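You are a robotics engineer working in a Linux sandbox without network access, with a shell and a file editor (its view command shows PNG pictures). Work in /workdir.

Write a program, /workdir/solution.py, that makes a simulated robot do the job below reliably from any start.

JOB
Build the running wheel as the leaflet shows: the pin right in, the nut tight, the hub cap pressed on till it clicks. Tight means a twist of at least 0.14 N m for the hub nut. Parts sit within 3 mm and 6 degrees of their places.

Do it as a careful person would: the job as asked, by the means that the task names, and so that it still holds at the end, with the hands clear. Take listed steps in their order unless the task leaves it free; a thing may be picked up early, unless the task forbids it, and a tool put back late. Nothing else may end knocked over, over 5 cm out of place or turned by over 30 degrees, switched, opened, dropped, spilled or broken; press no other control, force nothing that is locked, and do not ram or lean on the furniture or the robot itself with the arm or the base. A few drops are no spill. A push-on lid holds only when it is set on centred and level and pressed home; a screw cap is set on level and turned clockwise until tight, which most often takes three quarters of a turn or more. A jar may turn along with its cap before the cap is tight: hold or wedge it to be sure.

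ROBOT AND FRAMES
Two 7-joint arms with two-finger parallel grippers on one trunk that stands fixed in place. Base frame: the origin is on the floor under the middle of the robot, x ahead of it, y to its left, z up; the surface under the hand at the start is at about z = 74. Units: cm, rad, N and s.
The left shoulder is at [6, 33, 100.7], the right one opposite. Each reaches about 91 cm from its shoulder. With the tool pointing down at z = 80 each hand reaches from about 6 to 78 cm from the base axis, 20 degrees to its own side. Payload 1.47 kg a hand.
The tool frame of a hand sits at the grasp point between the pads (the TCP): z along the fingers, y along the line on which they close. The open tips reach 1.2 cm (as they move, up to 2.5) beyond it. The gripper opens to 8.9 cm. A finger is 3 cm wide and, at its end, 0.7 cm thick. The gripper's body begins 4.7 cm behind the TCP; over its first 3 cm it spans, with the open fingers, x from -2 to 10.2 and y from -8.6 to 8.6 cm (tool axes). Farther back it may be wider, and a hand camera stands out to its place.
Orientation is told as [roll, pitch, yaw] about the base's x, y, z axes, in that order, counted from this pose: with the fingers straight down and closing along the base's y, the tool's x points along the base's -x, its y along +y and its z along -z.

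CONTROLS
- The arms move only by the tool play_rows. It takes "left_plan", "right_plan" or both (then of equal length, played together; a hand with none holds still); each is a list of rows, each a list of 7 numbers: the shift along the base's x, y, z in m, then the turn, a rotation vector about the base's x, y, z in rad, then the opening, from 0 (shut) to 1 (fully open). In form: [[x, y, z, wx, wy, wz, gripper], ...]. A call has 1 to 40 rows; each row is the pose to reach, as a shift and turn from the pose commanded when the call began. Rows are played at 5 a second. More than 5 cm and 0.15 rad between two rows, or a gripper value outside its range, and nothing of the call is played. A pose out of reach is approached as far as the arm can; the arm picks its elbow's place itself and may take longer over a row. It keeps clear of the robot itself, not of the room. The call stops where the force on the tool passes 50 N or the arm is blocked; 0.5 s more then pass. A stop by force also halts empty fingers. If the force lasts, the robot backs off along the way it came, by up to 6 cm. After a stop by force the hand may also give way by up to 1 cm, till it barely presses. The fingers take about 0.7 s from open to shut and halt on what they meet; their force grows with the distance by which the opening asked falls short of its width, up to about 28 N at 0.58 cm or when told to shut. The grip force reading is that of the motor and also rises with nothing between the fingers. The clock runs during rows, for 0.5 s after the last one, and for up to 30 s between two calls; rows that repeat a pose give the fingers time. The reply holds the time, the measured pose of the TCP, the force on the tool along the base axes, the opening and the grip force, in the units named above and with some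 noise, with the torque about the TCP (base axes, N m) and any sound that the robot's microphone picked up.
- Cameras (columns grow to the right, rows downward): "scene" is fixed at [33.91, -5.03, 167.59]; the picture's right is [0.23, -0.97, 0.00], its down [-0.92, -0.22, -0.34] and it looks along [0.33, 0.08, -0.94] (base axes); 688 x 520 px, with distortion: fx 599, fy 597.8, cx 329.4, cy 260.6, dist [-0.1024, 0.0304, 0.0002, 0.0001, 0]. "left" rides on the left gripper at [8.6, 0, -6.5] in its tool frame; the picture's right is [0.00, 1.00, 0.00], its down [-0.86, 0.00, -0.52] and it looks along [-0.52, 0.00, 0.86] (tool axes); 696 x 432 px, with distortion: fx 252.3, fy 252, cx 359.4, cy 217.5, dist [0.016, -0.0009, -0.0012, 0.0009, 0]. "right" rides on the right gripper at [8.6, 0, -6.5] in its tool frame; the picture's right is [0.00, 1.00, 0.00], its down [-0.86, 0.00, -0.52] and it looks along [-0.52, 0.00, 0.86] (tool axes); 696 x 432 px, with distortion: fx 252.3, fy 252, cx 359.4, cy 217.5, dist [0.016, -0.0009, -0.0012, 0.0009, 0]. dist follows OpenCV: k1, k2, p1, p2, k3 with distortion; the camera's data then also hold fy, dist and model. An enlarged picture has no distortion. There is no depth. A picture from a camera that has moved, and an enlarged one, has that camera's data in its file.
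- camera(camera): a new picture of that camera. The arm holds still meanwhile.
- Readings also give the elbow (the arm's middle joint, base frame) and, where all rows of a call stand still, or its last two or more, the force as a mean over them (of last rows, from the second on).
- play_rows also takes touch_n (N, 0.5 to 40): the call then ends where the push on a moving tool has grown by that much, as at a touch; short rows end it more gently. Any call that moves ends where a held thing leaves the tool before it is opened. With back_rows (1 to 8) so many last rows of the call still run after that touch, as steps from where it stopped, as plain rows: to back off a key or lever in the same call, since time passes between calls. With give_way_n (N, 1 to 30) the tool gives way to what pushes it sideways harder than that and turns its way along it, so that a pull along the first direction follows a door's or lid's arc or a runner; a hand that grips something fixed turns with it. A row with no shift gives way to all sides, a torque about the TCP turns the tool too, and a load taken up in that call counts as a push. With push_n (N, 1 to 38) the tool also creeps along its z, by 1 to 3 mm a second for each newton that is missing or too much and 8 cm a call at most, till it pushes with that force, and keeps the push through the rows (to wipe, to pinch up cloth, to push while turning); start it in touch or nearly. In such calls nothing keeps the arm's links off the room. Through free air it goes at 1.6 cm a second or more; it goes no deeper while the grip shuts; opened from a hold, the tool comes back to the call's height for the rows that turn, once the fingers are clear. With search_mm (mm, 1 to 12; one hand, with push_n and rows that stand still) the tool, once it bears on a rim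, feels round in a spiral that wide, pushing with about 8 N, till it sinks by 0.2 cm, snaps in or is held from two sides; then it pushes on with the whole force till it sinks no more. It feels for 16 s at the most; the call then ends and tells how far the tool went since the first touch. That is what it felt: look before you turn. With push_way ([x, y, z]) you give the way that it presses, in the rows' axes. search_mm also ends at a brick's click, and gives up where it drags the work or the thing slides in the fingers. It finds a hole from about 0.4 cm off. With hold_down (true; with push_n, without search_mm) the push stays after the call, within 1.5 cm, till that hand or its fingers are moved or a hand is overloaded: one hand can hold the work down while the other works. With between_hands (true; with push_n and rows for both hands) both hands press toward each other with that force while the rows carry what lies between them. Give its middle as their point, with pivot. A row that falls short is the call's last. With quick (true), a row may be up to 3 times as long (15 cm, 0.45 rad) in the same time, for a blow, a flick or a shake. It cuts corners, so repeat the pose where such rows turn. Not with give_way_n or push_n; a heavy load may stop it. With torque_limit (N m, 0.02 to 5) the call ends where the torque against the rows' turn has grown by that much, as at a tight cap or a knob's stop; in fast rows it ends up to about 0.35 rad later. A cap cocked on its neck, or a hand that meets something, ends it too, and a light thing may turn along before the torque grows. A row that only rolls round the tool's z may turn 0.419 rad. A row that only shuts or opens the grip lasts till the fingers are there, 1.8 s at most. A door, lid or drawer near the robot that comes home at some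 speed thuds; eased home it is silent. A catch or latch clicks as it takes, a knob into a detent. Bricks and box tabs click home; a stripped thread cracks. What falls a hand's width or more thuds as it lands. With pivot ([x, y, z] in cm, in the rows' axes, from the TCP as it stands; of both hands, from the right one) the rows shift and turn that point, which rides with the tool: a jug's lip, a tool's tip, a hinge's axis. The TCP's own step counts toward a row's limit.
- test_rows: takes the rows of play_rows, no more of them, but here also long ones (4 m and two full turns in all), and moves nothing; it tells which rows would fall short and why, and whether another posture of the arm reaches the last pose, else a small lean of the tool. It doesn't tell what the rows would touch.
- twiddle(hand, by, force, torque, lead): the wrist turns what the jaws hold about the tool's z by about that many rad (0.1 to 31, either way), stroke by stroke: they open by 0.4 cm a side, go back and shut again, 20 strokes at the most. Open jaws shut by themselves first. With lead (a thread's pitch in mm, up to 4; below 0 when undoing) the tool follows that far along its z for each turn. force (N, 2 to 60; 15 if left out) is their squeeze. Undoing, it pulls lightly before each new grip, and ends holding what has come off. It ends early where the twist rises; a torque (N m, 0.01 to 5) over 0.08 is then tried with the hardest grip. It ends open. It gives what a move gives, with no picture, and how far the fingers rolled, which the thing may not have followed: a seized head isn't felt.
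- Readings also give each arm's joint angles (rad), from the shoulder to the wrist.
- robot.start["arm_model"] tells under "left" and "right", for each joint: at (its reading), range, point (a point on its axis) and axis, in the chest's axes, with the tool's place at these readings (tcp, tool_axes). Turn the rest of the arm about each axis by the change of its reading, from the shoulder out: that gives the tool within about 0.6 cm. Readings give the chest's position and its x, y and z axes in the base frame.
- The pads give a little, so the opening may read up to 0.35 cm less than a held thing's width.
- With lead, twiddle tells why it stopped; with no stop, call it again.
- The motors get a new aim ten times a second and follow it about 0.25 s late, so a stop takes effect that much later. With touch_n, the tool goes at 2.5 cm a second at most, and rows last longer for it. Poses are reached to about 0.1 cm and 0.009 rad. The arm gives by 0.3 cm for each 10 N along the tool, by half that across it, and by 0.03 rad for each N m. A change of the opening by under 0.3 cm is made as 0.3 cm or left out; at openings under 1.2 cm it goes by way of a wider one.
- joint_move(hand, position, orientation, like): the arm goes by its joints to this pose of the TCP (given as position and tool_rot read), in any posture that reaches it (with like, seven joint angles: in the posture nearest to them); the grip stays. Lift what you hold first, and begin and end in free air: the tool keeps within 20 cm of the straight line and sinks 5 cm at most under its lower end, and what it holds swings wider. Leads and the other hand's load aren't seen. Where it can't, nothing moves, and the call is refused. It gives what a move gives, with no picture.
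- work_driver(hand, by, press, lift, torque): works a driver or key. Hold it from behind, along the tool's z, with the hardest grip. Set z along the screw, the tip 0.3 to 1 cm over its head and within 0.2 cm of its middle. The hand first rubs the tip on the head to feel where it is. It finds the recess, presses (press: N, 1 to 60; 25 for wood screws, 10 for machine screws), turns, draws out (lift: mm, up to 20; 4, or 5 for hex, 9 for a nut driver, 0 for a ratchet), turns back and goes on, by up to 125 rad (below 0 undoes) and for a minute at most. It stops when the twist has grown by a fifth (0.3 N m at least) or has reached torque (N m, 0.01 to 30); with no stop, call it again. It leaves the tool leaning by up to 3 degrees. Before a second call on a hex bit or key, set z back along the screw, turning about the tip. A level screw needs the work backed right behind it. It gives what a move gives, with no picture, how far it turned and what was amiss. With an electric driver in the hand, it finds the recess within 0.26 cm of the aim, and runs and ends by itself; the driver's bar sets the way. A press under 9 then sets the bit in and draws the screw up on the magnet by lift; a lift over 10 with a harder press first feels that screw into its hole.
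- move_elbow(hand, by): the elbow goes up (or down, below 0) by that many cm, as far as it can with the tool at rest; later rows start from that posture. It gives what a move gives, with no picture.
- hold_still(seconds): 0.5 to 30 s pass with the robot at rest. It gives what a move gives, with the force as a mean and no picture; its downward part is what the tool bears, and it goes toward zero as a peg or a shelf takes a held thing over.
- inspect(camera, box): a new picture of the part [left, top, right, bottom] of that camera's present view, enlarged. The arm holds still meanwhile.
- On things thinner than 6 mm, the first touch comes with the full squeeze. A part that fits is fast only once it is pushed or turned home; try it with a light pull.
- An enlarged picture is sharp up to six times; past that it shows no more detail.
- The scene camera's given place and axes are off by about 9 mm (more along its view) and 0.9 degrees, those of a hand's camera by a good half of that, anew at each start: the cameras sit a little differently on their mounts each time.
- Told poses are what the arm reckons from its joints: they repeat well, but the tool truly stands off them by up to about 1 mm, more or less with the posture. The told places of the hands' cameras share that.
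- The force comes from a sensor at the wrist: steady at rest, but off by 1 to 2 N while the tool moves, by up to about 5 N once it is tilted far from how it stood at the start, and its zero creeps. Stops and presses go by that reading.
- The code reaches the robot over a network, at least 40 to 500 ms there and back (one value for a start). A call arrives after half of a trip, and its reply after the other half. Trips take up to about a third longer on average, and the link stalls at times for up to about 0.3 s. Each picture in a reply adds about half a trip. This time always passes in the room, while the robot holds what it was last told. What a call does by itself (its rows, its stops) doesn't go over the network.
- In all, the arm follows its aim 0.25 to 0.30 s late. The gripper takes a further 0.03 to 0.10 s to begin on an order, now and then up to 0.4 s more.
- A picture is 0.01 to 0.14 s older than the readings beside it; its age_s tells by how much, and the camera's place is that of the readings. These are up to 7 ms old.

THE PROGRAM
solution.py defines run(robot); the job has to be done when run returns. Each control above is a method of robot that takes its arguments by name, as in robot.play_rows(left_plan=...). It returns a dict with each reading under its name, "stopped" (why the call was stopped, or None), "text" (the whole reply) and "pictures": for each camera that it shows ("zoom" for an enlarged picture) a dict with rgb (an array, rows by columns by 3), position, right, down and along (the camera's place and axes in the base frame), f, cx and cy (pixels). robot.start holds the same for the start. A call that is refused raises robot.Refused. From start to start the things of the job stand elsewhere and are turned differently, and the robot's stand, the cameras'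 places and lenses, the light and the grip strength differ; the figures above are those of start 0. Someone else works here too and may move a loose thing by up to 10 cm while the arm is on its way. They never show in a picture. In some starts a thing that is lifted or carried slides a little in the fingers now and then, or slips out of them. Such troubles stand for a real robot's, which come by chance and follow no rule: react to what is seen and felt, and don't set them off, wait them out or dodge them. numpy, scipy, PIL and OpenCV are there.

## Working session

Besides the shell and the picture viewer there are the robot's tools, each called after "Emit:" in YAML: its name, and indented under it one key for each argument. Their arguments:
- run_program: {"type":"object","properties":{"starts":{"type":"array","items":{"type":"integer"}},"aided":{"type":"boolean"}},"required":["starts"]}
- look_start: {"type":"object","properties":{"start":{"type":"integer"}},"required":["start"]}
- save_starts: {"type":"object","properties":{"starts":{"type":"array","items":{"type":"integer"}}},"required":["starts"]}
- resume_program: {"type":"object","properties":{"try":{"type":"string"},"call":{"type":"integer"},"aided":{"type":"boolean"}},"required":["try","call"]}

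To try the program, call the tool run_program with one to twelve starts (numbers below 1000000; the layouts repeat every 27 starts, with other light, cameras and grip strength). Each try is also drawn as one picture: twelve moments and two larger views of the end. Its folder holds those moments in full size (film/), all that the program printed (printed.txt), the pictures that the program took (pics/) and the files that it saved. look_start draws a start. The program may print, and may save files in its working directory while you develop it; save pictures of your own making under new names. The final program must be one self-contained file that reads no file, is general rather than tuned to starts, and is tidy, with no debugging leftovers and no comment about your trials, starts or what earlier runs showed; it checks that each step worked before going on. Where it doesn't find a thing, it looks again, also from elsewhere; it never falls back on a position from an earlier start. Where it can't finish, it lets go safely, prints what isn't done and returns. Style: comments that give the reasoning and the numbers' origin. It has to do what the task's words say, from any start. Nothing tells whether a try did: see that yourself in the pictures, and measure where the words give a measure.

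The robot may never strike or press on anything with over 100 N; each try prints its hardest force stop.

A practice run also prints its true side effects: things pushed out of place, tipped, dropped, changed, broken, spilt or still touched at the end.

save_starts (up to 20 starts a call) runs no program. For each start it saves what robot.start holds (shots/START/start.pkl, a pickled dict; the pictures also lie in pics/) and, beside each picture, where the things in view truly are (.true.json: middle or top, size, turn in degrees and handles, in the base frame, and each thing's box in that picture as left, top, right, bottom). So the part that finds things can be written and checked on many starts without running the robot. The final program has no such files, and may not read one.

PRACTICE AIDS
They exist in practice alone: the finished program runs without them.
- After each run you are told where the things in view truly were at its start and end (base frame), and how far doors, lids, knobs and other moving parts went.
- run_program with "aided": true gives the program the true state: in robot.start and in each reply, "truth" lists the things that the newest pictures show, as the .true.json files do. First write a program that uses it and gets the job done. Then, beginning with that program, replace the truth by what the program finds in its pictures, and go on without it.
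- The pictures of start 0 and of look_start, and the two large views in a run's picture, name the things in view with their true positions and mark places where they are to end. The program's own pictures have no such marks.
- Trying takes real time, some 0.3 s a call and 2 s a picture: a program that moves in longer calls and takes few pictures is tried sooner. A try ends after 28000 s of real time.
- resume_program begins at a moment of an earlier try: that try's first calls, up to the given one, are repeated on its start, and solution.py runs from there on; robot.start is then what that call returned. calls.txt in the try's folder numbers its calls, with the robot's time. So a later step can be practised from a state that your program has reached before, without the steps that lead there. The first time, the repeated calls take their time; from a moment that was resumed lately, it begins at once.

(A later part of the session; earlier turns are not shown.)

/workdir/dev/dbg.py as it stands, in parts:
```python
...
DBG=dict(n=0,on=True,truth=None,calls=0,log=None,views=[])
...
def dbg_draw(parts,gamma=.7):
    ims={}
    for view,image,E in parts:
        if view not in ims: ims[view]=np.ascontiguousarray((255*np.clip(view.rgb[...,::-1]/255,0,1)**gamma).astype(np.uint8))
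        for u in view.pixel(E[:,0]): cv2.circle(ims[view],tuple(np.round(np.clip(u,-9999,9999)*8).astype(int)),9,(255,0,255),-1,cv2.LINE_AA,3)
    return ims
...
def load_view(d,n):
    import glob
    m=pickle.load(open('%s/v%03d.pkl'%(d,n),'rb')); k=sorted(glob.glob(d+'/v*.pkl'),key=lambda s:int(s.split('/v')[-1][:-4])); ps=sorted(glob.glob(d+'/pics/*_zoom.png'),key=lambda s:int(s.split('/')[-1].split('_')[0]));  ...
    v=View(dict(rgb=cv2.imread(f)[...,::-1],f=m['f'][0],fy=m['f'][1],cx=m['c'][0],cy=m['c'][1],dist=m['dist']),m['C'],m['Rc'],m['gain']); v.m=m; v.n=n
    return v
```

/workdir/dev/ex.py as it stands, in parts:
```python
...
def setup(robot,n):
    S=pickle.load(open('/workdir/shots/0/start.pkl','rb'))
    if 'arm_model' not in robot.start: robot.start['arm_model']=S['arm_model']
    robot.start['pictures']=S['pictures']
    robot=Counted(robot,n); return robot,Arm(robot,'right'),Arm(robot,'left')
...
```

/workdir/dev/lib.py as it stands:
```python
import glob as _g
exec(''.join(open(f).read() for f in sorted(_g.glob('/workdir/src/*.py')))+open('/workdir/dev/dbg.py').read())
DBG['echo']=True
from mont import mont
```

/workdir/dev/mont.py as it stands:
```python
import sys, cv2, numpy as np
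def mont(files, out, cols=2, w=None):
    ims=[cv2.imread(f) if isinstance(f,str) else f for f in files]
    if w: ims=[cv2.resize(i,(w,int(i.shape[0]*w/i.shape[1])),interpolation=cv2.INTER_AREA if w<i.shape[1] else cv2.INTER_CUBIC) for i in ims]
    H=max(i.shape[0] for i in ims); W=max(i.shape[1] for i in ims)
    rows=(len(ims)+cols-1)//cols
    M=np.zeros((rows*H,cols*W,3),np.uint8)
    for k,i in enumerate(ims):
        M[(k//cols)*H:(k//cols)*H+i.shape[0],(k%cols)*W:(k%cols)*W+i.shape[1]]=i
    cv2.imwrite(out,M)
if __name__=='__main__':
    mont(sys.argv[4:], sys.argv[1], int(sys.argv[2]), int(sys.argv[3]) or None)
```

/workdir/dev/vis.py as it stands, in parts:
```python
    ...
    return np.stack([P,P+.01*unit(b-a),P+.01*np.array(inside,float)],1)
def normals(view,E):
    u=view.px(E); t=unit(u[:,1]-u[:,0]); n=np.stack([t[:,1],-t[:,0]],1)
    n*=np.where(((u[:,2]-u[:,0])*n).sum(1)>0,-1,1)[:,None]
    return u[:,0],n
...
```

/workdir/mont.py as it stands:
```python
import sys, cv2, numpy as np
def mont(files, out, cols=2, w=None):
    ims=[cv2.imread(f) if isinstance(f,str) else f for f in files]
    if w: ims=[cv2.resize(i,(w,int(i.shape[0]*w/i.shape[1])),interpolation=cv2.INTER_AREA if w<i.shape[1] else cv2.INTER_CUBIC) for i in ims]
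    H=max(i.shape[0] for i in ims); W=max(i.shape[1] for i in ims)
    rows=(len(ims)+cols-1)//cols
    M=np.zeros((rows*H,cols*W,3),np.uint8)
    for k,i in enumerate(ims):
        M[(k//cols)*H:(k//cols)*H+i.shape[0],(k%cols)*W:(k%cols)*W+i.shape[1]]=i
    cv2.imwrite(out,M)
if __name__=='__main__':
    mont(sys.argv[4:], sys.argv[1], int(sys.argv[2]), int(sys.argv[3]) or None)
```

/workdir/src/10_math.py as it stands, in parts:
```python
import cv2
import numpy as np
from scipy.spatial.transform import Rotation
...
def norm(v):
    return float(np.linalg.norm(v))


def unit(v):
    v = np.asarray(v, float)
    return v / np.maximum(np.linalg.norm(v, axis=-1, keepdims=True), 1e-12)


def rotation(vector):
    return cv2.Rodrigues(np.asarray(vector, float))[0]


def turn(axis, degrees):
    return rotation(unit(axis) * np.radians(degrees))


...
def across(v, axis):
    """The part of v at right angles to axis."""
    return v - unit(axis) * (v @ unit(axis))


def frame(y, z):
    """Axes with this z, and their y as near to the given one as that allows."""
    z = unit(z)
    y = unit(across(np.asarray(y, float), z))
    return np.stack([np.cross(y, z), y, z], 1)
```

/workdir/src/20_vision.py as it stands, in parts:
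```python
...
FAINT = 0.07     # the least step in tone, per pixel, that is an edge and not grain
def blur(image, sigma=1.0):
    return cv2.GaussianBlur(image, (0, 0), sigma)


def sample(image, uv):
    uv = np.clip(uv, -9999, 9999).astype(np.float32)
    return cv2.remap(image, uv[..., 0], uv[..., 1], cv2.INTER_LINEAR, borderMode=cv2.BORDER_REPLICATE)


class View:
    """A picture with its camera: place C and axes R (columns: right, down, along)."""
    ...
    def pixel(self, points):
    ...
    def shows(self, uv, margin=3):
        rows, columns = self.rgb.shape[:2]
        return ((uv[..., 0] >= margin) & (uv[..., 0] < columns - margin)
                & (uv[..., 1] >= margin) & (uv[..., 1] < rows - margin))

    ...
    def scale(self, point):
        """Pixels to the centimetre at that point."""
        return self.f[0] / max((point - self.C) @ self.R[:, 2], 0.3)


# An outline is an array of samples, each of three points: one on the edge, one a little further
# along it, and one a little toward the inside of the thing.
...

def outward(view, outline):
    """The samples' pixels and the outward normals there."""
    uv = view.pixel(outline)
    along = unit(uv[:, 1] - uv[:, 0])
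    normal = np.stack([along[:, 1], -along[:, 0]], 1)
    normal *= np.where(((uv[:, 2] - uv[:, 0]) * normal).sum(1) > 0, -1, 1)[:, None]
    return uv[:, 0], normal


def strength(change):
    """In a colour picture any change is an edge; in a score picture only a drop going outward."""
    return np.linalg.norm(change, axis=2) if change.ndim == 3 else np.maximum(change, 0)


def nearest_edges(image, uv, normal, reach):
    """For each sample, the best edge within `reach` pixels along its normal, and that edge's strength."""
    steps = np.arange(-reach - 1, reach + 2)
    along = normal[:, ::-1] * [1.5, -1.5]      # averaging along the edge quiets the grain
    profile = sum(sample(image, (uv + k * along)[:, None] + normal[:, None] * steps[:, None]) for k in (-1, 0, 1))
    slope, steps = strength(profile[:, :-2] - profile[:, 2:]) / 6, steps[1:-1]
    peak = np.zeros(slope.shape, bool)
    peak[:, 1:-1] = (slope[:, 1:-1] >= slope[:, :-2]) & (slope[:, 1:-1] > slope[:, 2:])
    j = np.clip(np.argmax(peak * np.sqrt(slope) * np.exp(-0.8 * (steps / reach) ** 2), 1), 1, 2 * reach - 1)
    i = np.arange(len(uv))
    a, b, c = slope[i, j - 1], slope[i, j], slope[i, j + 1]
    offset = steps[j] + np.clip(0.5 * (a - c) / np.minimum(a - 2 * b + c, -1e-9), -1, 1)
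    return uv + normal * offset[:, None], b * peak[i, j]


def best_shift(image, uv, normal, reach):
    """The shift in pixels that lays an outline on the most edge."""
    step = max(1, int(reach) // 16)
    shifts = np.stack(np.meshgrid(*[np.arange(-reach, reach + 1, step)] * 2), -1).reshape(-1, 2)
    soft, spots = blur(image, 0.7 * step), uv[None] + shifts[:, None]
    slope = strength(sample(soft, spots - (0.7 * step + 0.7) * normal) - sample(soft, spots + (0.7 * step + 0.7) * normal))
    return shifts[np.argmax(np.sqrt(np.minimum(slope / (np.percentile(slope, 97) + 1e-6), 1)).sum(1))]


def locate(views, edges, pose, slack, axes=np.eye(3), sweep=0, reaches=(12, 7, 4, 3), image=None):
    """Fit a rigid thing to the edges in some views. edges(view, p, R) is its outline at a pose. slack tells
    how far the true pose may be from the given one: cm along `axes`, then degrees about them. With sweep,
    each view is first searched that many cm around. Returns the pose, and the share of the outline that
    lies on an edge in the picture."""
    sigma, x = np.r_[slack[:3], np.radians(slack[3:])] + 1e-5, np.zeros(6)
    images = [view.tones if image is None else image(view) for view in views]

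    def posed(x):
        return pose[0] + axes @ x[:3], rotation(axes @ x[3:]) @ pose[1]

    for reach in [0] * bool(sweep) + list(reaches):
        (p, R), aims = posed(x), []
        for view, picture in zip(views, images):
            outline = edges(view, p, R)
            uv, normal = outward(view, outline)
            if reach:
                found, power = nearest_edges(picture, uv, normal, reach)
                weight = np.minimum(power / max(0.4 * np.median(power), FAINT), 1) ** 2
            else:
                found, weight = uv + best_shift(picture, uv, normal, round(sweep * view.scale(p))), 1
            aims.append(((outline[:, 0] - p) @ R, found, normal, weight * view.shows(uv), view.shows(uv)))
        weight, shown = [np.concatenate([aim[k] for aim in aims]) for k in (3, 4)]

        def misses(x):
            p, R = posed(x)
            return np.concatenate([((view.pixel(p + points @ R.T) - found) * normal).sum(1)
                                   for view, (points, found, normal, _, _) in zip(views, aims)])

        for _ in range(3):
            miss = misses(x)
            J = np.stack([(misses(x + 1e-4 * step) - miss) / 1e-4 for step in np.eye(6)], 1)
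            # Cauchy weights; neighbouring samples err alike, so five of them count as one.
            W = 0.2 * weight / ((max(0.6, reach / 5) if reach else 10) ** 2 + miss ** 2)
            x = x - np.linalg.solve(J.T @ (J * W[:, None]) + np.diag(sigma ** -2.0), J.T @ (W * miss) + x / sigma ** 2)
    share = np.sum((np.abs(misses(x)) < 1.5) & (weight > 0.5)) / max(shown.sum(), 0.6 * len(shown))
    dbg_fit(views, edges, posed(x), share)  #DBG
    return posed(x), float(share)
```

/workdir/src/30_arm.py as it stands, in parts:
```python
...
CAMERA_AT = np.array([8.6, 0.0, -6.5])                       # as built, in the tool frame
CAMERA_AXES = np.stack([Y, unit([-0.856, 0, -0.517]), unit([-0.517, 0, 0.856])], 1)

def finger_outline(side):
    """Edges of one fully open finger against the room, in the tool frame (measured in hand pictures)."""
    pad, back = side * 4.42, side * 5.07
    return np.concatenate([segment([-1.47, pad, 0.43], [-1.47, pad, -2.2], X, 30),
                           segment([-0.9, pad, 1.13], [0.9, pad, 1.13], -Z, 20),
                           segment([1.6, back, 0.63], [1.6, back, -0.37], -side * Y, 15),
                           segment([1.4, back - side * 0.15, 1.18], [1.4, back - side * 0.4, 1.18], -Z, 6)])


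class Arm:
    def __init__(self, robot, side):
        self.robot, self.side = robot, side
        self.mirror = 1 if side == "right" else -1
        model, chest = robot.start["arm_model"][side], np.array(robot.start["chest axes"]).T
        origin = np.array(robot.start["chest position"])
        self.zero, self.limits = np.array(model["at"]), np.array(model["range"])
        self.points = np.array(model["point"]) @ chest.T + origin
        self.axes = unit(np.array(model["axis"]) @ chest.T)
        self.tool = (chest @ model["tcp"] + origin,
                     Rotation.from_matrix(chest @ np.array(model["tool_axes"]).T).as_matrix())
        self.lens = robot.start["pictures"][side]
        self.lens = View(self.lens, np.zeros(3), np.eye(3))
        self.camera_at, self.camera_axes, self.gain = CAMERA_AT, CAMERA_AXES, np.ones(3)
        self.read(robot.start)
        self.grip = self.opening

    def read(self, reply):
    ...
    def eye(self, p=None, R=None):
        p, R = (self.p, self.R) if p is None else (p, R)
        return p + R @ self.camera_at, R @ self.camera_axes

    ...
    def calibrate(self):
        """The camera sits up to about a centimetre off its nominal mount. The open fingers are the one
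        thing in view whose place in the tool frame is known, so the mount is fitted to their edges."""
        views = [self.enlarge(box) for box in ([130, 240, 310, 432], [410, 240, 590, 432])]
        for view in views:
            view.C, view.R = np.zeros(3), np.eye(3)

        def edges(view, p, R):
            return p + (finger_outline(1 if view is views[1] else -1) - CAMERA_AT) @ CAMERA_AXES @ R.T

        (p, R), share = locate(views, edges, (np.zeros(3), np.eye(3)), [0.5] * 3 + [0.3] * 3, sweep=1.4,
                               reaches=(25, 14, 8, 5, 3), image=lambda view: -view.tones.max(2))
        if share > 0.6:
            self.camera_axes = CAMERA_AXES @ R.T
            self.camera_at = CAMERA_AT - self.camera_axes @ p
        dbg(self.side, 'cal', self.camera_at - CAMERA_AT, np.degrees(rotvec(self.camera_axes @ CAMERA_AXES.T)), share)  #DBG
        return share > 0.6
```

```bash
cd /workdir; python3 - <<'E'
s=open('src/20_vision.py').read()
a=s.index('def best_shift'); b=s.index('def locate')
s=s[:a]+'''def best_shift(views, images, outlines, axes, sweep):
    """The shift, of up to `sweep` cm along each of `axes`, that lays the outlines on the most edge."""
    sweep = np.array(sweep, float)
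    step = (np.prod(2 * sweep[sweep > 0]) / 6 ** (1 + np.count_nonzero(sweep)) / 5) ** (1 / np.count_nonzero(sweep))
    shifts = np.stack(np.meshgrid(*[np.linspace(-s, s, 1 + int(2 * s / step)) for s in sweep]), -1).reshape(-1, 3)
    score = 0
    for view, image, outline in zip(views, images, outlines):
        outline = outline[::1 + len(outline) // 150]
        spots = view.pixel(outline[:, 0] + (shifts @ axes.T)[:, None])
        width = max(1.0, 0.6 * step * view.scale(outline[0, 0]))
        soft, normal = blur(image, width), (width + 0.7) * outward(view, outline)[1]
        slope = strength(sample(soft, spots - normal) - sample(soft, spots + normal)) * view.shows(spots)
        score = score + np.sqrt(np.minimum(slope / (np.percentile(slope, 97) + 1e-6), 1)).sum(1)
    return shifts[np.argmax(score)]


'''+s[b:]
s=s.replace('''axes=np.eye(3), sweep=0, reaches''','''axes=np.eye(3), sweep=None, reaches''')
s=s.replace('''then degrees about them. With sweep,
    each view is first searched that many cm around. Returns''','''then degrees about them. With sweep,
    that many cm along each axis are searched first. Returns''')
s=s.replace('''    for reach in [0] * bool(sweep) + list(reaches):
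''','''    if sweep is not None:
        x[:3] = best_shift(views, images, [edges(view, *pose) for view in views], axes, sweep)
    for reach in reaches:
''')
s=s.replace('''            if reach:
                found, power = nearest_edges(picture, uv, normal, reach)
                weight = np.minimum(power / max(0.4 * np.median(power), FAINT), 1) ** 2
            else:
                found, weight = uv + best_shift(picture, uv, normal, round(sweep * view.scale(p))), 1
''','''            found, power = nearest_edges(picture, uv, normal, reach)
            weight = np.minimum(power / max(0.4 * np.median(power), FAINT), 1) ** 2
''')
s=s.replace("((max(0.6, reach / 5) if reach else 10) ** 2 + miss ** 2)","(max(0.6, reach / 5) ** 2 + miss ** 2)")
open('src/20_vision.py','w').write(s)
s=open('src/30_arm.py').read()
s=s.replace("[0.5] * 3 + [0.3] * 3, sweep=1.4,","[0.8] * 3 + [0.4] * 3, sweep=[2, 2, 2],").replace("reaches=(25, 14, 8, 5, 3)","reaches=(14, 8, 5, 3)")
open('src/30_arm.py','w').write(s)
E
cat > dev/t.py <<'E'
exec(open('/workdir/dev/lib.py').read())
class Fake(Arm):
    def __init__(s,vs,side): s.vs=list(vs); s.side=side; s.camera_at,s.camera_axes=CAMERA_AT,CAMERA_AXES
    def enlarge(s,box): return s.vs.pop(0)
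fs=[]
for st in (27,32,41,42,43,53):
    for side,ns in (('right',(4,5)),('left',(7,8))):
        t=time.time(); a=Fake([load_view('runs/020_start%d'%st,n) for n in ns],side); a.calibrate(); print(st,time.time()-t)
        if st in(32,41,42):
          for k,im in enumerate(dbg_draw(DBG['last']).values()): f='v/c%d%s%d.jpg'%(st,side,k); cv2.imwrite(f,im); fs.append(f)
mont(fs,'v/a.png',4,420)
E
rm -f v/a.png; python3 dev/t.py
```

```text
right cal [-0.28 -0.41  0.08] [-0.38  0.02  0.02] 0.99
27 0.19513702392578125
left cal [-0.32 -0.07  0.  ] [-0.63  0.21  0.19] 0.99
27 0.18335795402526855
right cal [-0.09 -0.24 -0.5 ] [ 0.2  -0.17  0.27] 1.00
32 0.16747117042541504
left cal [ 0.15 -0.59 -1.18] [-0.5  -0.04 -0.02] 1.00
32 0.1571180820465088
right cal [ 0.05 -0.04  0.61] [-0.22 -0.07  0.08] 0.97
41 0.16936564445495605
left cal [-0.34  0.26  0.08] [ 0.07  0.02 -0.06] 0.99
41 0.1747293472290039
right cal [-0.84 -0.12  1.15] [ 0.48  0.19 -0.28] 0.97
42 0.1672210693359375
left cal [-0.55  0.05  0.32] [-0.11 -0.32 -0.26] 0.98
42 0.1763625144958496
right cal [0.09 0.36 0.16] [-0.13  0.09  0.04] 1.00
43 0.1667463779449463
left cal [ 0.16 -0.08 -0.17] [-0.53 -0.23  0.39] 1.00
43 0.15628647804260254
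right cal [-0.09  0.23 -0.44] [-0.03 -0.09  0.13] 1.00
53 0.1712648868560791
left cal [-0.43 -0.19  0.5 ] [ 0.27  0.01 -0.29] 1.00
53 0.18366670608520508
```

View /workdir/v/a.png

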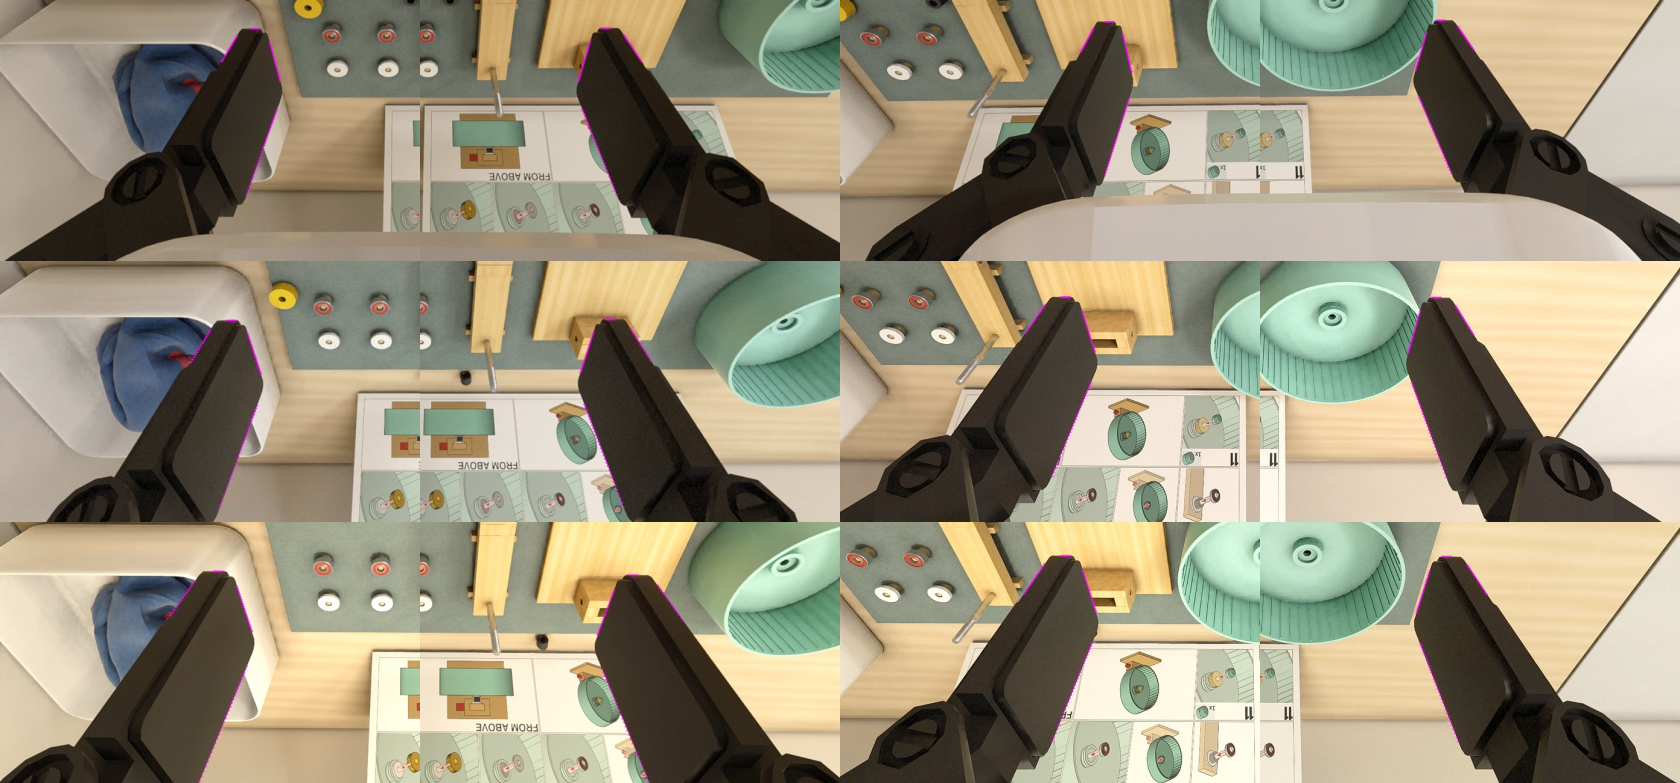

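```bash
cd /workdir; sed -i 's/share > 0.6/share > 0.85/g' src/30_arm.py; cat >> dev/lib.py <<'E'
class Fake(Arm):
    def __init__(s,vs,side): s.vs=list(vs); s.side=side; s.camera_at,s.camera_axes=CAMERA_AT,CAMERA_AXES
    def enlarge(s,box): return s.vs.pop(0)
def dataset(st):
    d='runs/020_start%d'%st; arms={}; DBG['echo']=False
    for side,ns in (('right',(4,5)),('left',(7,8))):
        arms[side]=a=Fake([load_view(d,n) for n in ns],side); a.calibrate()
    DBG['echo']=True
    meta,T=pickle.load(open(d+'/meta.pkl','rb')); out=[]
    for n,name,t in meta:
        v=load_view(d,n); v.C,v.R=arms[v.m['side']].eye(v.m['p'],v.m['R']); out.append((v,name,t))
    return out,T
E
cat > dev/t.py <<'E'
exec(open('/workdir/dev/lib.py').read())
fs=[]
for st in (27,42,41):
    D,T=dataset(st)
    for k,(v,name,t) in enumerate(D[:4]):
        f='v/s%d_%d.png'%(st,k); cv2.imwrite(f,v.rgb[...,::-1]); fs.append(f)
print(v.rgb.shape)
mont(fs,'v/a.png',4,500)
for t in T[:22]: print(t['name'],t.get('centre'),t.get('size'))
E
rm -f v/a.png; python3 dev/t.py
```

```text
(434, 696, 3)
wheel upright [63.7, -4.2, 79.8] [3.6, 14.6, 7.8]
locking pin [47.9, -12.0, 75.1] [8.2, 1.6, 1.6]
nylon washer [70.5, -12.2, 75.9] [2.6, 2.5, 0.4]
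nylon washer [70.5, -18.7, 75.9] [2.6, 2.5, 0.4]
axle spacer [79.4, -6.1, 74.8] [1.6, 1.5, 1.2]
ball bearing [64.5, -12.2, 76.0] [2.2, 2.2, 0.7]
ball bearing [64.5, -18.7, 76.0] [2.2, 2.2, 0.7]
wheel drum [67.0, 31.5, 78.0] [19.0, 19.0, 6.2]
hub nut [63.2, -23.2, 75.6] [2.9, 2.9, 1.4]
hub cap [53.0, -24.1, 75.7] [1.8, 1.8, 1.6]
blue t-shirt [73.2, -38.7, 77.5] None
laundry basket [73.0, -40.0, 78.0] [25.0, 26.0, 8.0]
running wheel work board [63.0, 9.3, 75.1] [68.0, 29.0, 2.2]
wheel foot [64.0, 9.3, 77.1] [15.0, 13.0, 4.4]
wheel upright [63.7, -4.2, 79.8] [3.6, 14.6, 7.8]
locking pin [47.9, -12.0, 75.1] [8.2, 1.6, 1.6]
nylon washer [70.5, -12.2, 75.9] [2.6, 2.5, 0.4]
nylon washer [70.5, -18.7, 75.9] [2.6, 2.5, 0.4]
axle spacer [79.4, -6.1, 74.8] [1.6, 1.5, 1.2]
ball bearing [64.5, -12.2, 76.0] [2.2, 2.2, 0.7]
ball bearing [64.5, -18.7, 76.0] [2.2, 2.2, 0.7]
wheel drum [67.0, 31.5, 78.0] [19.0, 19.0, 6.2][ WARN:0@0.902] global loadsave.cpp:1063 imwrite_ Unsupported depth image for selected encoder is fallbacked to CV_8U.
```

View /workdir/v/a.png

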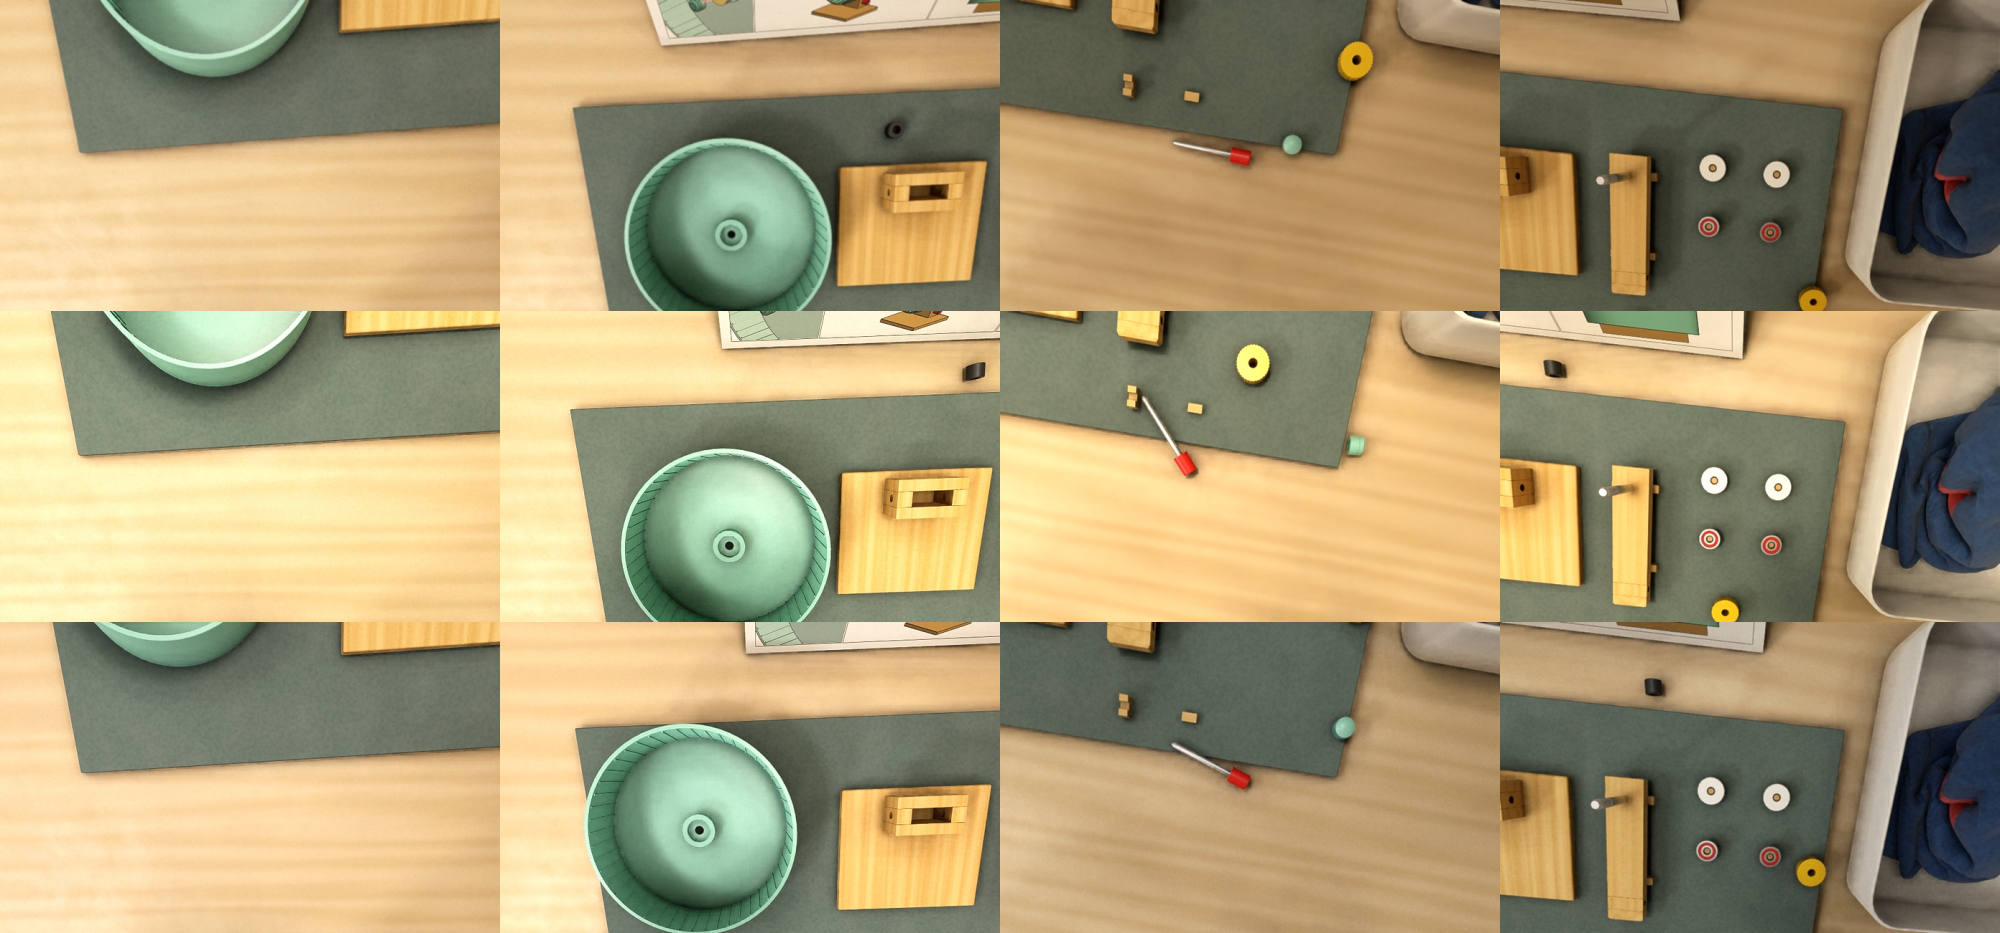

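```bash
cd /workdir; cat > dev/t.py <<'E'
exec(open('/workdir/dev/lib.py').read())
fs=[]
for st in (32,42,53):
    D,T=dataset(st)
    for k,(v,name,t) in enumerate(D[4:]):
        if any(w in name for w in ('spacer','nut','cap','bearing','washer')):
            u=v.pixel(np.array(t['centre'])).astype(int); im=np.pad(v.rgb[...,::-1].astype(np.uint8),((200,200),(200,200),(0,0)))[u[1]+40:u[1]+360,u[0]+40:u[0]+360]
            f='v/s%d_%d.png'%(st,k); cv2.imwrite(f,im); fs.append(f); print(st,name,t['centre'],t.get('tilt'),t.get('yaw'))
mont(fs,'v/a.png',5,320)
E
rm -f v/a.png; python3 dev/t.py
```

```text
32 nylon washer [70.5, -12.2, 75.9] 0 -90.0
32 axle spacer [59.5, -9.4, 75.5] 0 -85.0
32 ball bearing [64.5, -12.2, 76.0] 0 -90.0
32 hub nut [60.3, -20.9, 75.6] 0 -16.0
32 hub cap [45.2, -21.5, 74.8] 180 -89.0
42 nylon washer [70.5, -12.2, 75.9] 0 -90.0
42 axle spacer [79.3, 4.2, 74.8] 90 96.0
42 ball bearing [64.5, -12.2, 76.0] 0 -90.0
42 hub nut [56.3, -14.5, 75.6] 0 -115.0
42 hub cap [50.9, -25.9, 74.9] 89 8.0
53 nylon washer [75.5, -12.2, 75.9] 0 -90.0
53 axle spacer [81.6, -9.6, 75.5] 0 -4.0
53 ball bearing [69.5, -12.2, 76.0] 0 -90.0
53 hub nut [60.5, -25.8, 74.9] 20 15.0
53 hub cap [50.1, -21.6, 74.8] 0 122.0
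```

View /workdir/v/a.png

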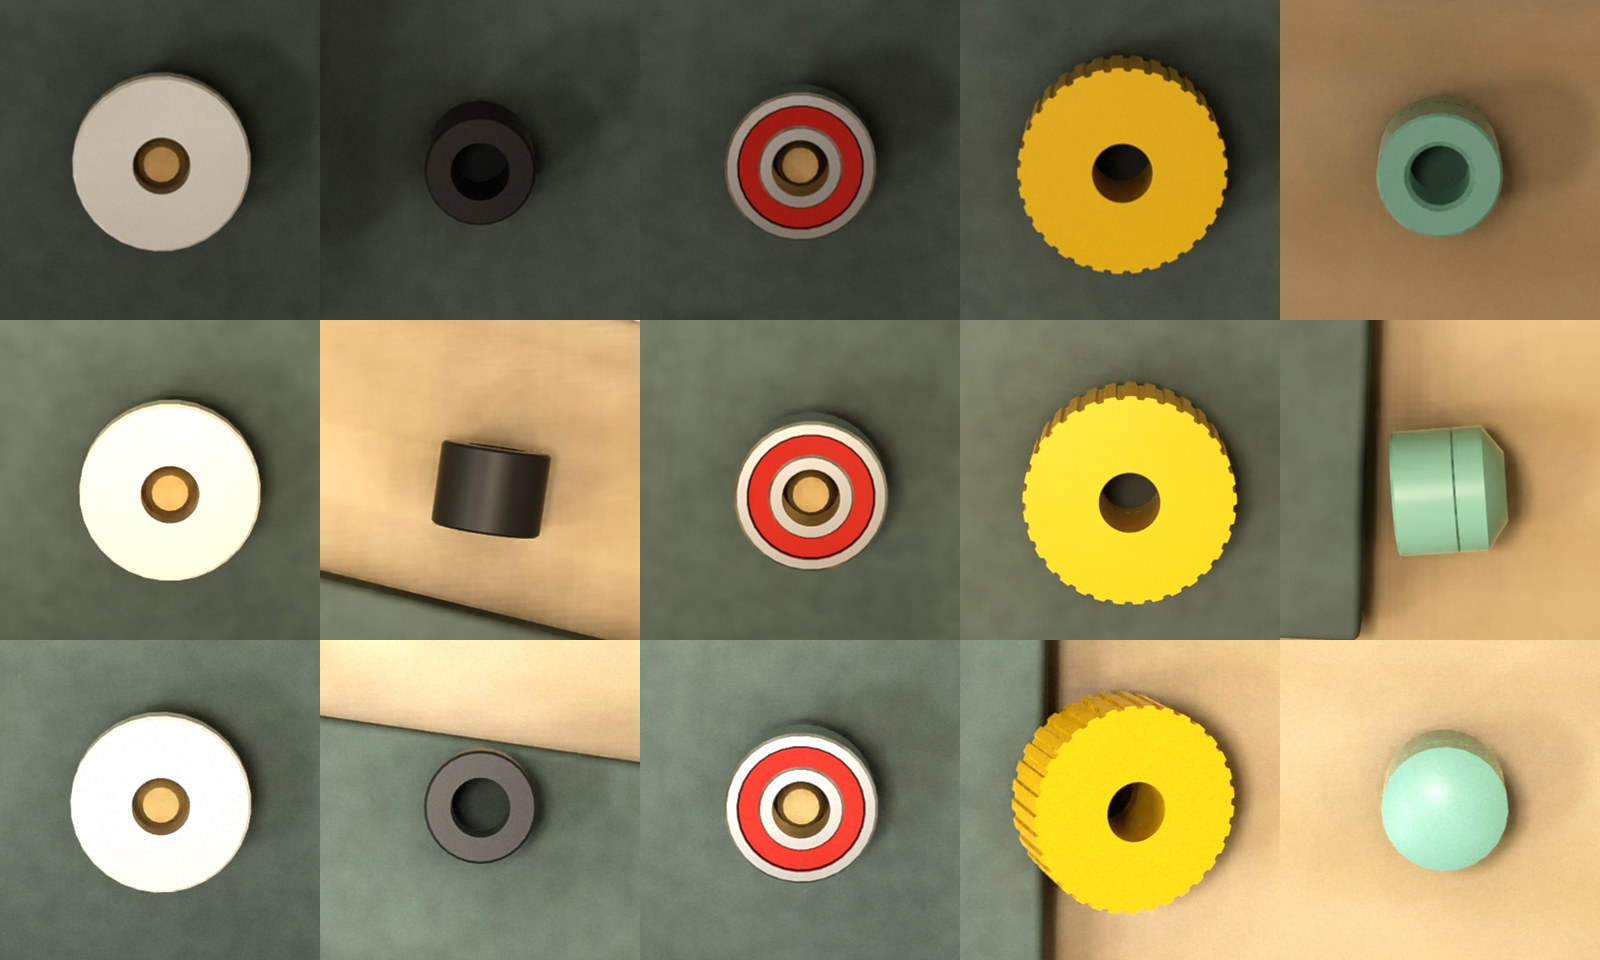

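```bash
cd /workdir
cat > src/25_shapes.py <<'E'


# ---------------------------------------------------------------- shapes

class Box:
    def __init__(self, x, y, z):
        self.low, self.high = np.sort(np.array([x, y, z], float), 1).T

    def distance(self, points):
        """Below zero inside; outside it is never more than the true distance."""
        return np.maximum(self.low - points, points - self.high).max(-1)

    def lines(self, eye=None, step=0.3):
        corners = np.array(list(itertools.product(*zip(self.low, self.high))))
        return [segment(a, b, n=int(min(4 + norm(a - b) / step, 40))) for a, b in itertools.combinations(corners, 2)
                if np.count_nonzero(a - b) == 1]

    def skin(self, step):
        sides = [np.linspace(a, b, 2 + int((b - a) / step)) for a, b in zip(self.low, self.high)]
        points = np.stack(np.meshgrid(*sides), -1).reshape(-1, 3)
        return points[self.distance(points) > -1e-6]


class Tube:
    """A cylinder or cone about the line from `at` along `axis`, between two heights on it."""

    def __init__(self, radii, heights, hole=-9.0, at=(0, 0, 0), axis=Z):
        self.radii, self.heights, self.hole = np.broadcast_to(radii, 2), np.array(heights, float), hole
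        self.at, self.axis = np.array(at, float), axis

    def distance(self, points):
        h = (points - self.at) @ self.axis
        r = np.sqrt(np.maximum(((points - self.at) ** 2).sum(-1) - h * h, 0))
        return np.maximum(np.maximum(self.heights[0] - h, h - self.heights[1]),
                          np.maximum(r - np.interp(h, self.heights, self.radii), self.hole - r))

    def lines(self, eye):
        """The two straight sides of its silhouette, if it shows any from there."""
        toward, (r, r2), (h, h2) = eye - self.at, self.radii, self.heights
        aside = across(toward, self.axis)
        cosine = (r + (r2 - r) * (toward @ self.axis - h) / (h2 - h)) / (norm(aside) + 1e-9)
        if abs(cosine) >= 1:
            return []
        outs = [rotation(self.axis * side * np.arccos(cosine)) @ unit(aside) for side in (-1, 1)]
        n = min(2 + int(7 * (h2 - h) * norm(aside) / norm(toward)), 30)
        return [segment(self.at + h * self.axis + r * out, self.at + h2 * self.axis + r2 * out, n=n) for out in outs]

    def skin(self, step):
        return np.concatenate([circle(np.interp(h, self.heights, self.radii), h, self.at, self.axis, step)[:, 0]
                               for h in np.linspace(*self.heights, 2 + int(np.ptp(self.heights) / step))])


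class Thing:
    """A rigid thing at the pose (p, R): solids, and further edges that show on them, in its own frame."""

    def __init__(self, name, solids, marks=(), p=np.zeros(3), R=np.eye(3)):
        self.name, self.solids, self.marks, self.p, self.R = name, list(solids), list(marks), np.array(p, float), R

    def at(self, p, R=None):
        return Thing(self.name, self.solids, self.marks, p, self.R if R is None else R)

    def point(self, *local):
        return self.p + self.R @ np.array(local, float)

    def distance(self, points):
        local = (points - self.p) @ self.R
        return np.min([solid.distance(local) for solid in self.solids], 0)

    def skin(self, step=0.5):
        return self.p + np.concatenate([solid.skin(step) for solid in self.solids]) @ self.R.T

    def outline(self, view, others=()):
        """The edges that a camera sees of it, past itself and past other things."""
        eye = (view.C - self.p) @ self.R
        lines = self.p + np.concatenate(self.marks + [l for solid in self.solids for l in solid.lines(eye)]) @ self.R.T
        sight = lines[:, :1] + unit(view.C - lines[:, :1]) * np.geomspace(0.05, 12, 36)[:, None]
        seen = self.distance(sight).min(1) > -0.012
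        for other in others:
            seen &= other.distance(sight[:, 12:]).min(1) > 0.03
        return lines[seen] if seen.any() else lines[:1]


def ring(name, radius, height, *marks):
    """A part with an 8.5 mm bore about its z, with the origin in its middle."""
    ends = (-height / 2, height / 2)
    return Thing(name, [Tube(radius, ends, 0.425)], [circle(r, h) for r in (radius, 0.425, *marks) for h in ends])


# The parts, as measured in enlarged pictures. Round parts go on with their -z ahead.
WASHER = ring("washer", 1.285, 0.4)
SPACER = ring("spacer", 0.795, 1.2)
BEARING = ring("bearing", 1.09, 0.7, 0.612, 0.9)
NUT = ring("nut", 1.44, 1.4)
CAP = Thing("cap", [Tube(0.89, (-0.8, 0.5)), Tube((0.89, 0.45), (0.5, 0.8))],
            [circle(0.89, -0.8), circle(0.43, -0.8), circle(0.89, 0.5)])
PIN = Thing("pin", [Tube(0.8, (-1, 1)), Tube(0.3, (-6.8, -1)), Tube((0.17, 0.3), (-7.2, -6.8))],
            [circle(0.8, -1), circle(0.8, 1), circle(0.17, -7.2)])
DRUM = Thing("drum", [Tube(9.45, (0, 6.2), 9.1), Tube(9.45, (0, 0.35), 1.11), Tube(1.67, (0, 1.6), 1.11),
                      Tube(1.11, (0.4, 1.2), 0.453)],
             [circle(9.45, 0), circle(9.45, 6.2), circle(9.1, 6.2), circle(9.1, 0.35),
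              circle(1.67, 1.6), circle(1.11, 1.6), circle(0.453, 1.2)])

# Foot and upright share one frame once they are joined: its origin is the floor of the socket, z runs up
# the upright, and the axle points along -x.
FACE, AXLE_TIP, AXLE_HEIGHT = -0.7, -7.1, 12.4
SOCKET_TOP, SOCKET_SIDE, PIN_HEIGHT = 3.4, 3.2, 1.8
AXLE = Thing("axle", [Tube(0.4, (0.15, 6.4)), Tube((0.28, 0.4), (0, 0.15))], [circle(0.28, 0)])
UPRIGHT = Thing("upright", [Box((FACE, -FACE), (-1.8, 1.8), (0, 14.6)),
                            Tube(0.4, (AXLE_TIP, FACE), at=Z * AXLE_HEIGHT, axis=X)],
                [circle(0.35, AXLE_TIP, Z * AXLE_HEIGHT, X)])
FOOT = Thing("foot", [Box((-10.5, 2.5), (-7.5, 7.5), (-1, 0)),
                      Box((-1.8, 1.8), (-SOCKET_SIDE, SOCKET_SIDE), (0, SOCKET_TOP))],
             Box((-0.72, 0.72), (-1.83, 1.83), (SOCKET_TOP - 1, SOCKET_TOP)).lines()
             + [circle(0.35, side * SOCKET_SIDE, Z * PIN_HEIGHT, Y) for side in (-1, 1)])
BOARD = Thing("board", [Box((-14.5, 14.5), (-34, 34), (-0.9, 0))])
E
python3 - <<'E'
s=open('/workdir/src/10_math.py').read()
s=s.replace("import cv2\n","import itertools\n\nimport cv2\n",1)
open('/workdir/src/10_math.py','w').write(s)
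s=open('/workdir/src/20_vision.py').read()
a=s.index('# An outline is'); b=s.index('def outward')
s=s[:a]+'''# An outline is an array of samples, each of two points: one on the edge and one a little further along it.

def segment(a, b, n=20):
    a, b = np.array(a, float), np.array(b, float)
    points = a + (np.arange(n)[:, None] + 0.5) / n * (b - a)
    return np.stack([points, points + 0.01 * unit(b - a)], 1)


def circle(radius, height, at=np.zeros(3), axis=Z, step=0.2):
    t = np.linspace(0, 2 * np.pi, min(12 + int(6 * radius / step), 90), endpoint=False)[:, None]
    first = unit(across(np.array([0.3, 0.5, 0.1]), axis))
    out = np.cos(t) * first + np.sin(t) * np.cross(axis, first)
    points = at + height * axis + radius * out
    return np.stack([points, points + 0.01 * np.cross(axis, out)], 1)


'''+s[b:]
a=s.index('def outward'); b=s.index('def nearest_edges')
s=s[:a]+'''def normals(view, outline):
    """The samples' pixels and the outline's normals there, to the left of its course."""
    uv = view.pixel(outline)
    return uv[:, 0], unit(uv[:, 1] - uv[:, 0])[:, ::-1] * [1, -1]


def strength(change):
    """In a colour picture any change is an edge; in a grey one only a rise along the normal."""
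    return np.linalg.norm(change, axis=2) if change.ndim == 3 else np.maximum(-change, 0)


'''+s[b:]
s=s.replace('outward(','normals(')
open('/workdir/src/20_vision.py','w').write(s)
s=open('/workdir/src/30_arm.py').read()
a=s.index('def finger_outline'); b=s.index('class Arm')
s=s[:a]+'''def finger_outline(side):
    """Edges of one fully open finger against the room, in the tool frame (measured in hand pictures).
    They run clockwise in the picture, so that their normals point from the black finger to the room."""
    edges = [([1.6, 5.07, -0.37], [1.6, 5.07, 0.63], 15), ([1.4, 4.92, 1.18], [1.4, 4.67, 1.18], 6),
             ([0.9, 4.42, 1.13], [-0.9, 4.42, 1.13], 20), ([-1.47, 4.42, 0.43], [-1.47, 4.42, -2.2], 30)]
    return np.concatenate([segment(*(np.array([a, b]) * [1, side, 1])[::-side], n) for a, b, n in edges])


'''+s[b:]
s=s.replace("image=lambda view: -view.tones.max(2)","image=lambda view: view.tones.max(2)")
open('/workdir/src/30_arm.py','w').write(s)
E
cat > dev/t.py <<'E'
exec(open('/workdir/dev/lib.py').read())
res={}
for st in (27,32,41,42,43,53):
    D,T=dataset(st); B=np.array([t for t in T if 'board' in t['name']][0]['centre']); B[2]=74.9
    for v,_,_ in D[:4]:
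        g=B+np.stack(np.meshgrid(np.linspace(-14,14,29),np.linspace(-33,33,67),[0]),-1).reshape(-1,3); u=v.pixel(g); c=sample(v.rgb,u[v.shows(u)][None])[0]
        s=c.sum(1); ref=np.median(c[s<np.percentile(s,50)],0); print(st,ref,end=' ')
        seen=set()
        for t in T+[dict(name='table',centre=B+[-20,-10,-.9],size=[0,0,0]),dict(name='table',centre=B+[-20,20,-.9],size=[0,0,0])]:
            k=t['name'].split()[-1]; r=dict(washer=.85,spacer=.55,bearing=.76,nut=.9,cap=.5,drum=5,foot=1.5,table=1,pin=.3).get(k)
            if r is None or (k,tuple(t['centre'])) in seen: continue
            seen.add((k,tuple(t['centre']))); c=np.array(t['centre'],float)
            c[2]+={'drum':-2.8,'foot':-1.2,'pin':.5}.get(k,t['size'][2]/2)
            if k=='pin': c+=3.1*turn(Z,t['yaw'])@X
            if k=='foot': c[0]-=3
            u=v.pixel(circle(r,0,c)[:,0])
            if v.shows(u).all(): res.setdefault(k,[]).append(np.r_[np.median(sample(v.rgb,u[None])[0],0),ref])
    print()
for k,a in res.items():
    a=np.array(a); print(k); 
    for x in a[:: 1+len(a)//8]: print('   ',x[:3].round(),(x[:3]/x[3:]))
E
python3 dev/t.py
```

```text
27 [ 99.67 105.81  90.31] 27 [83.22 91.41 74.34] 27 [84.17 86.91 69.62] 27 [74.97 76.94 61.28] 
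32 [80.79 93.97 79.44] 32 [80.16 86.97 73.  ] 32 [72.93 78.   65.41] 32 [66.31 69.09 57.66] 
41 [106.45 114.37  99.16] 41 [ 96.44 110.44  92.62] 41 [85.91 94.99 83.55] 41 [76.15 83.28 73.46] 
42 [122.94 133.   109.69] 42 [114.58 127.26 103.68] 42 [121.19 126.16 101.36] 42 [108.96 111.99  89.56] 
43 [127.   144.38 127.55] 43 [108.92 130.77 111.77] 43 [120.95 127.42 108.68] 43 [104.   108.22  91.89] 
53 [112.76 122.93 103.37] 53 [116.06 131.36 108.32] 53 [138.56 150.52 130.31] 53 [117.04 126.5  109.76] 
table
    [246. 211. 158.] [2.46 2.   1.75]
    [226. 192. 144.] [2.79 2.05 1.81]
    [254. 218. 167.] [2.38 1.91 1.68]
    [255. 241. 181.] [2.07 1.81 1.65]
    [255. 245. 198.] [2.01 1.7  1.55]
    [234. 211. 165.] [2.07 1.72 1.6 ]
spacer
    [61. 56. 48.] [0.73 0.62 0.65]
    [46. 42. 38.] [0.69 0.61 0.66]
    [54. 46. 42.] [0.7  0.55 0.57]
    [163. 137. 105.] [1.42 1.07 1.02]
    [220. 181. 124.] [2.02 1.62 1.39]
    [111. 105.  96.] [0.95 0.83 0.87]
drum
    [135. 178. 149.] [1.62 1.95 2.  ]
    [124. 163. 139.] [1.54 1.88 1.9 ]
    [161. 208. 176.] [1.66 1.89 1.9 ]
    [165. 214. 176.] [1.44 1.68 1.7 ]
    [170. 220. 193.] [1.56 1.69 1.73]
    [185. 228. 195.] [1.59 1.74 1.8 ]
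foot
    [237. 182.  99.] [2.84 1.99 1.33]
    [224. 170.  93.] [2.8  1.96 1.27]
    [255. 208. 117.] [2.64 1.88 1.26]
    [255. 225. 128.] [2.22 1.77 1.23]
    [255. 225. 143.] [2.34 1.72 1.28]
    [255. 223. 137.] [2.19 1.7  1.27]
pin
    [201.  42.  28.] [2.39 0.49 0.41]
    [181.  35.  24.] [2.49 0.45 0.37]
    [200.  36.  25.] [2.33 0.38 0.3 ]
    [255.  76.  55.] [2.1  0.6  0.55]
    [250.  71.  54.] [2.06 0.56 0.5 ]
    [215.  39.  24.] [2.07 0.36 0.27]
    [251.  87.  69.] [1.81 0.58 0.53]
nut
    [220. 165.  21.] [2.61 1.9  0.3 ]
    [200. 154.  19.] [2.63 1.85 0.25]
    [255. 207.  26.] [2.34 1.85 0.29]
    [255. 236.  26.] [1.84 1.57 0.2 ]
cap
    [130. 167. 133.] [1.55 1.93 1.91]
    [106. 139. 115.] [1.45 1.78 1.76]
    [132. 178. 153.] [1.53 1.87 1.83]
    [176. 224. 178.] [1.45 1.78 1.76]
    [179. 225. 191.] [1.48 1.76 1.76]
    [198. 254. 225.] [1.43 1.69 1.73]
washer
    [225. 210. 183.] [3.   2.73 2.99]
    [213. 200. 181.] [3.2  2.89 3.14]
    [233. 226. 213.] [3.06 2.72 2.9 ]
    [255. 255. 249.] [2.34 2.28 2.78]
    [248. 236. 229.] [2.38 2.18 2.49]
    [255. 255. 255.] [2.18 2.01 2.32]
bearing
    [159.  42.  31.] [2.12 0.54 0.5 ]
    [140.  39.  31.] [2.12 0.56 0.53]
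    [161.  47.  39.] [2.12 0.57 0.53]
    [240. 211. 198.] [2.2  1.89 2.22]
    [208.  95.  84.] [2.   0.88 0.92]
    [228.  97.  87.] [1.94 0.77 0.79]
```

```bash
cd /workdir; cat > dev/t.py <<'E'
exec(open('/workdir/dev/lib.py').read())
import glob,json
A=[]
for s in sorted(glob.glob('shots/*/start.pkl'),key=lambda s:int(s.split('/')[1])):
    d=pickle.load(open(s,'rb')); T=json.load(open(s.replace('start.pkl','pics/000_scene.true.json')))
    T=T if isinstance(T,list) else T['things']
    B=[t for t in T if 'board' in t['name']]
    if not B: continue
    B=np.array(B[0]['centre'])*[1,1,0]
    for side in ('right','left'):
        pic=d['pictures'][side]; v=View(pic,np.array(pic['position']),np.stack([pic['right'],pic['down'],pic['along']],1)); o=[]
        for x0,x1,z in ((-13,-9,74.9),(-26,-18,74)):
            g=B+np.stack(np.meshgrid(np.linspace(x0,x1,5),np.linspace(-30,30,61),[z]),-1).reshape(-1,3); u=v.pixel(g); c=sample(v.rgb,u[v.shows(u)][None])[0]; o+=list(np.median(c,0))
        A.append(o)
A=np.array(A); print(len(A))
for nm,x in (('board R/G',A[:,0]/A[:,1]),('board B/G',A[:,2]/A[:,1]),('board G',A[:,1]),('table R/G',A[:,3]/A[:,4]),('table B/G',A[:,5]/A[:,4]),('R ratio',A[:,3]/A[:,0])): print(nm,np.percentile(x,[0,5,50,95,100]))
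E
python3 dev/t.py
```

```text
90
board R/G [0.79 0.83 0.9  0.95 0.97]
board B/G [0.79 0.81 0.88 0.95 0.98]
board G [ 72.5   84.08 108.01 135.07 156.14]
table R/G [1.03 1.09 1.16 1.22 1.24]
table B/G [0.68 0.7  0.74 0.81 0.82]
R ratio [1.78 1.97 2.21 2.52 2.62]
```

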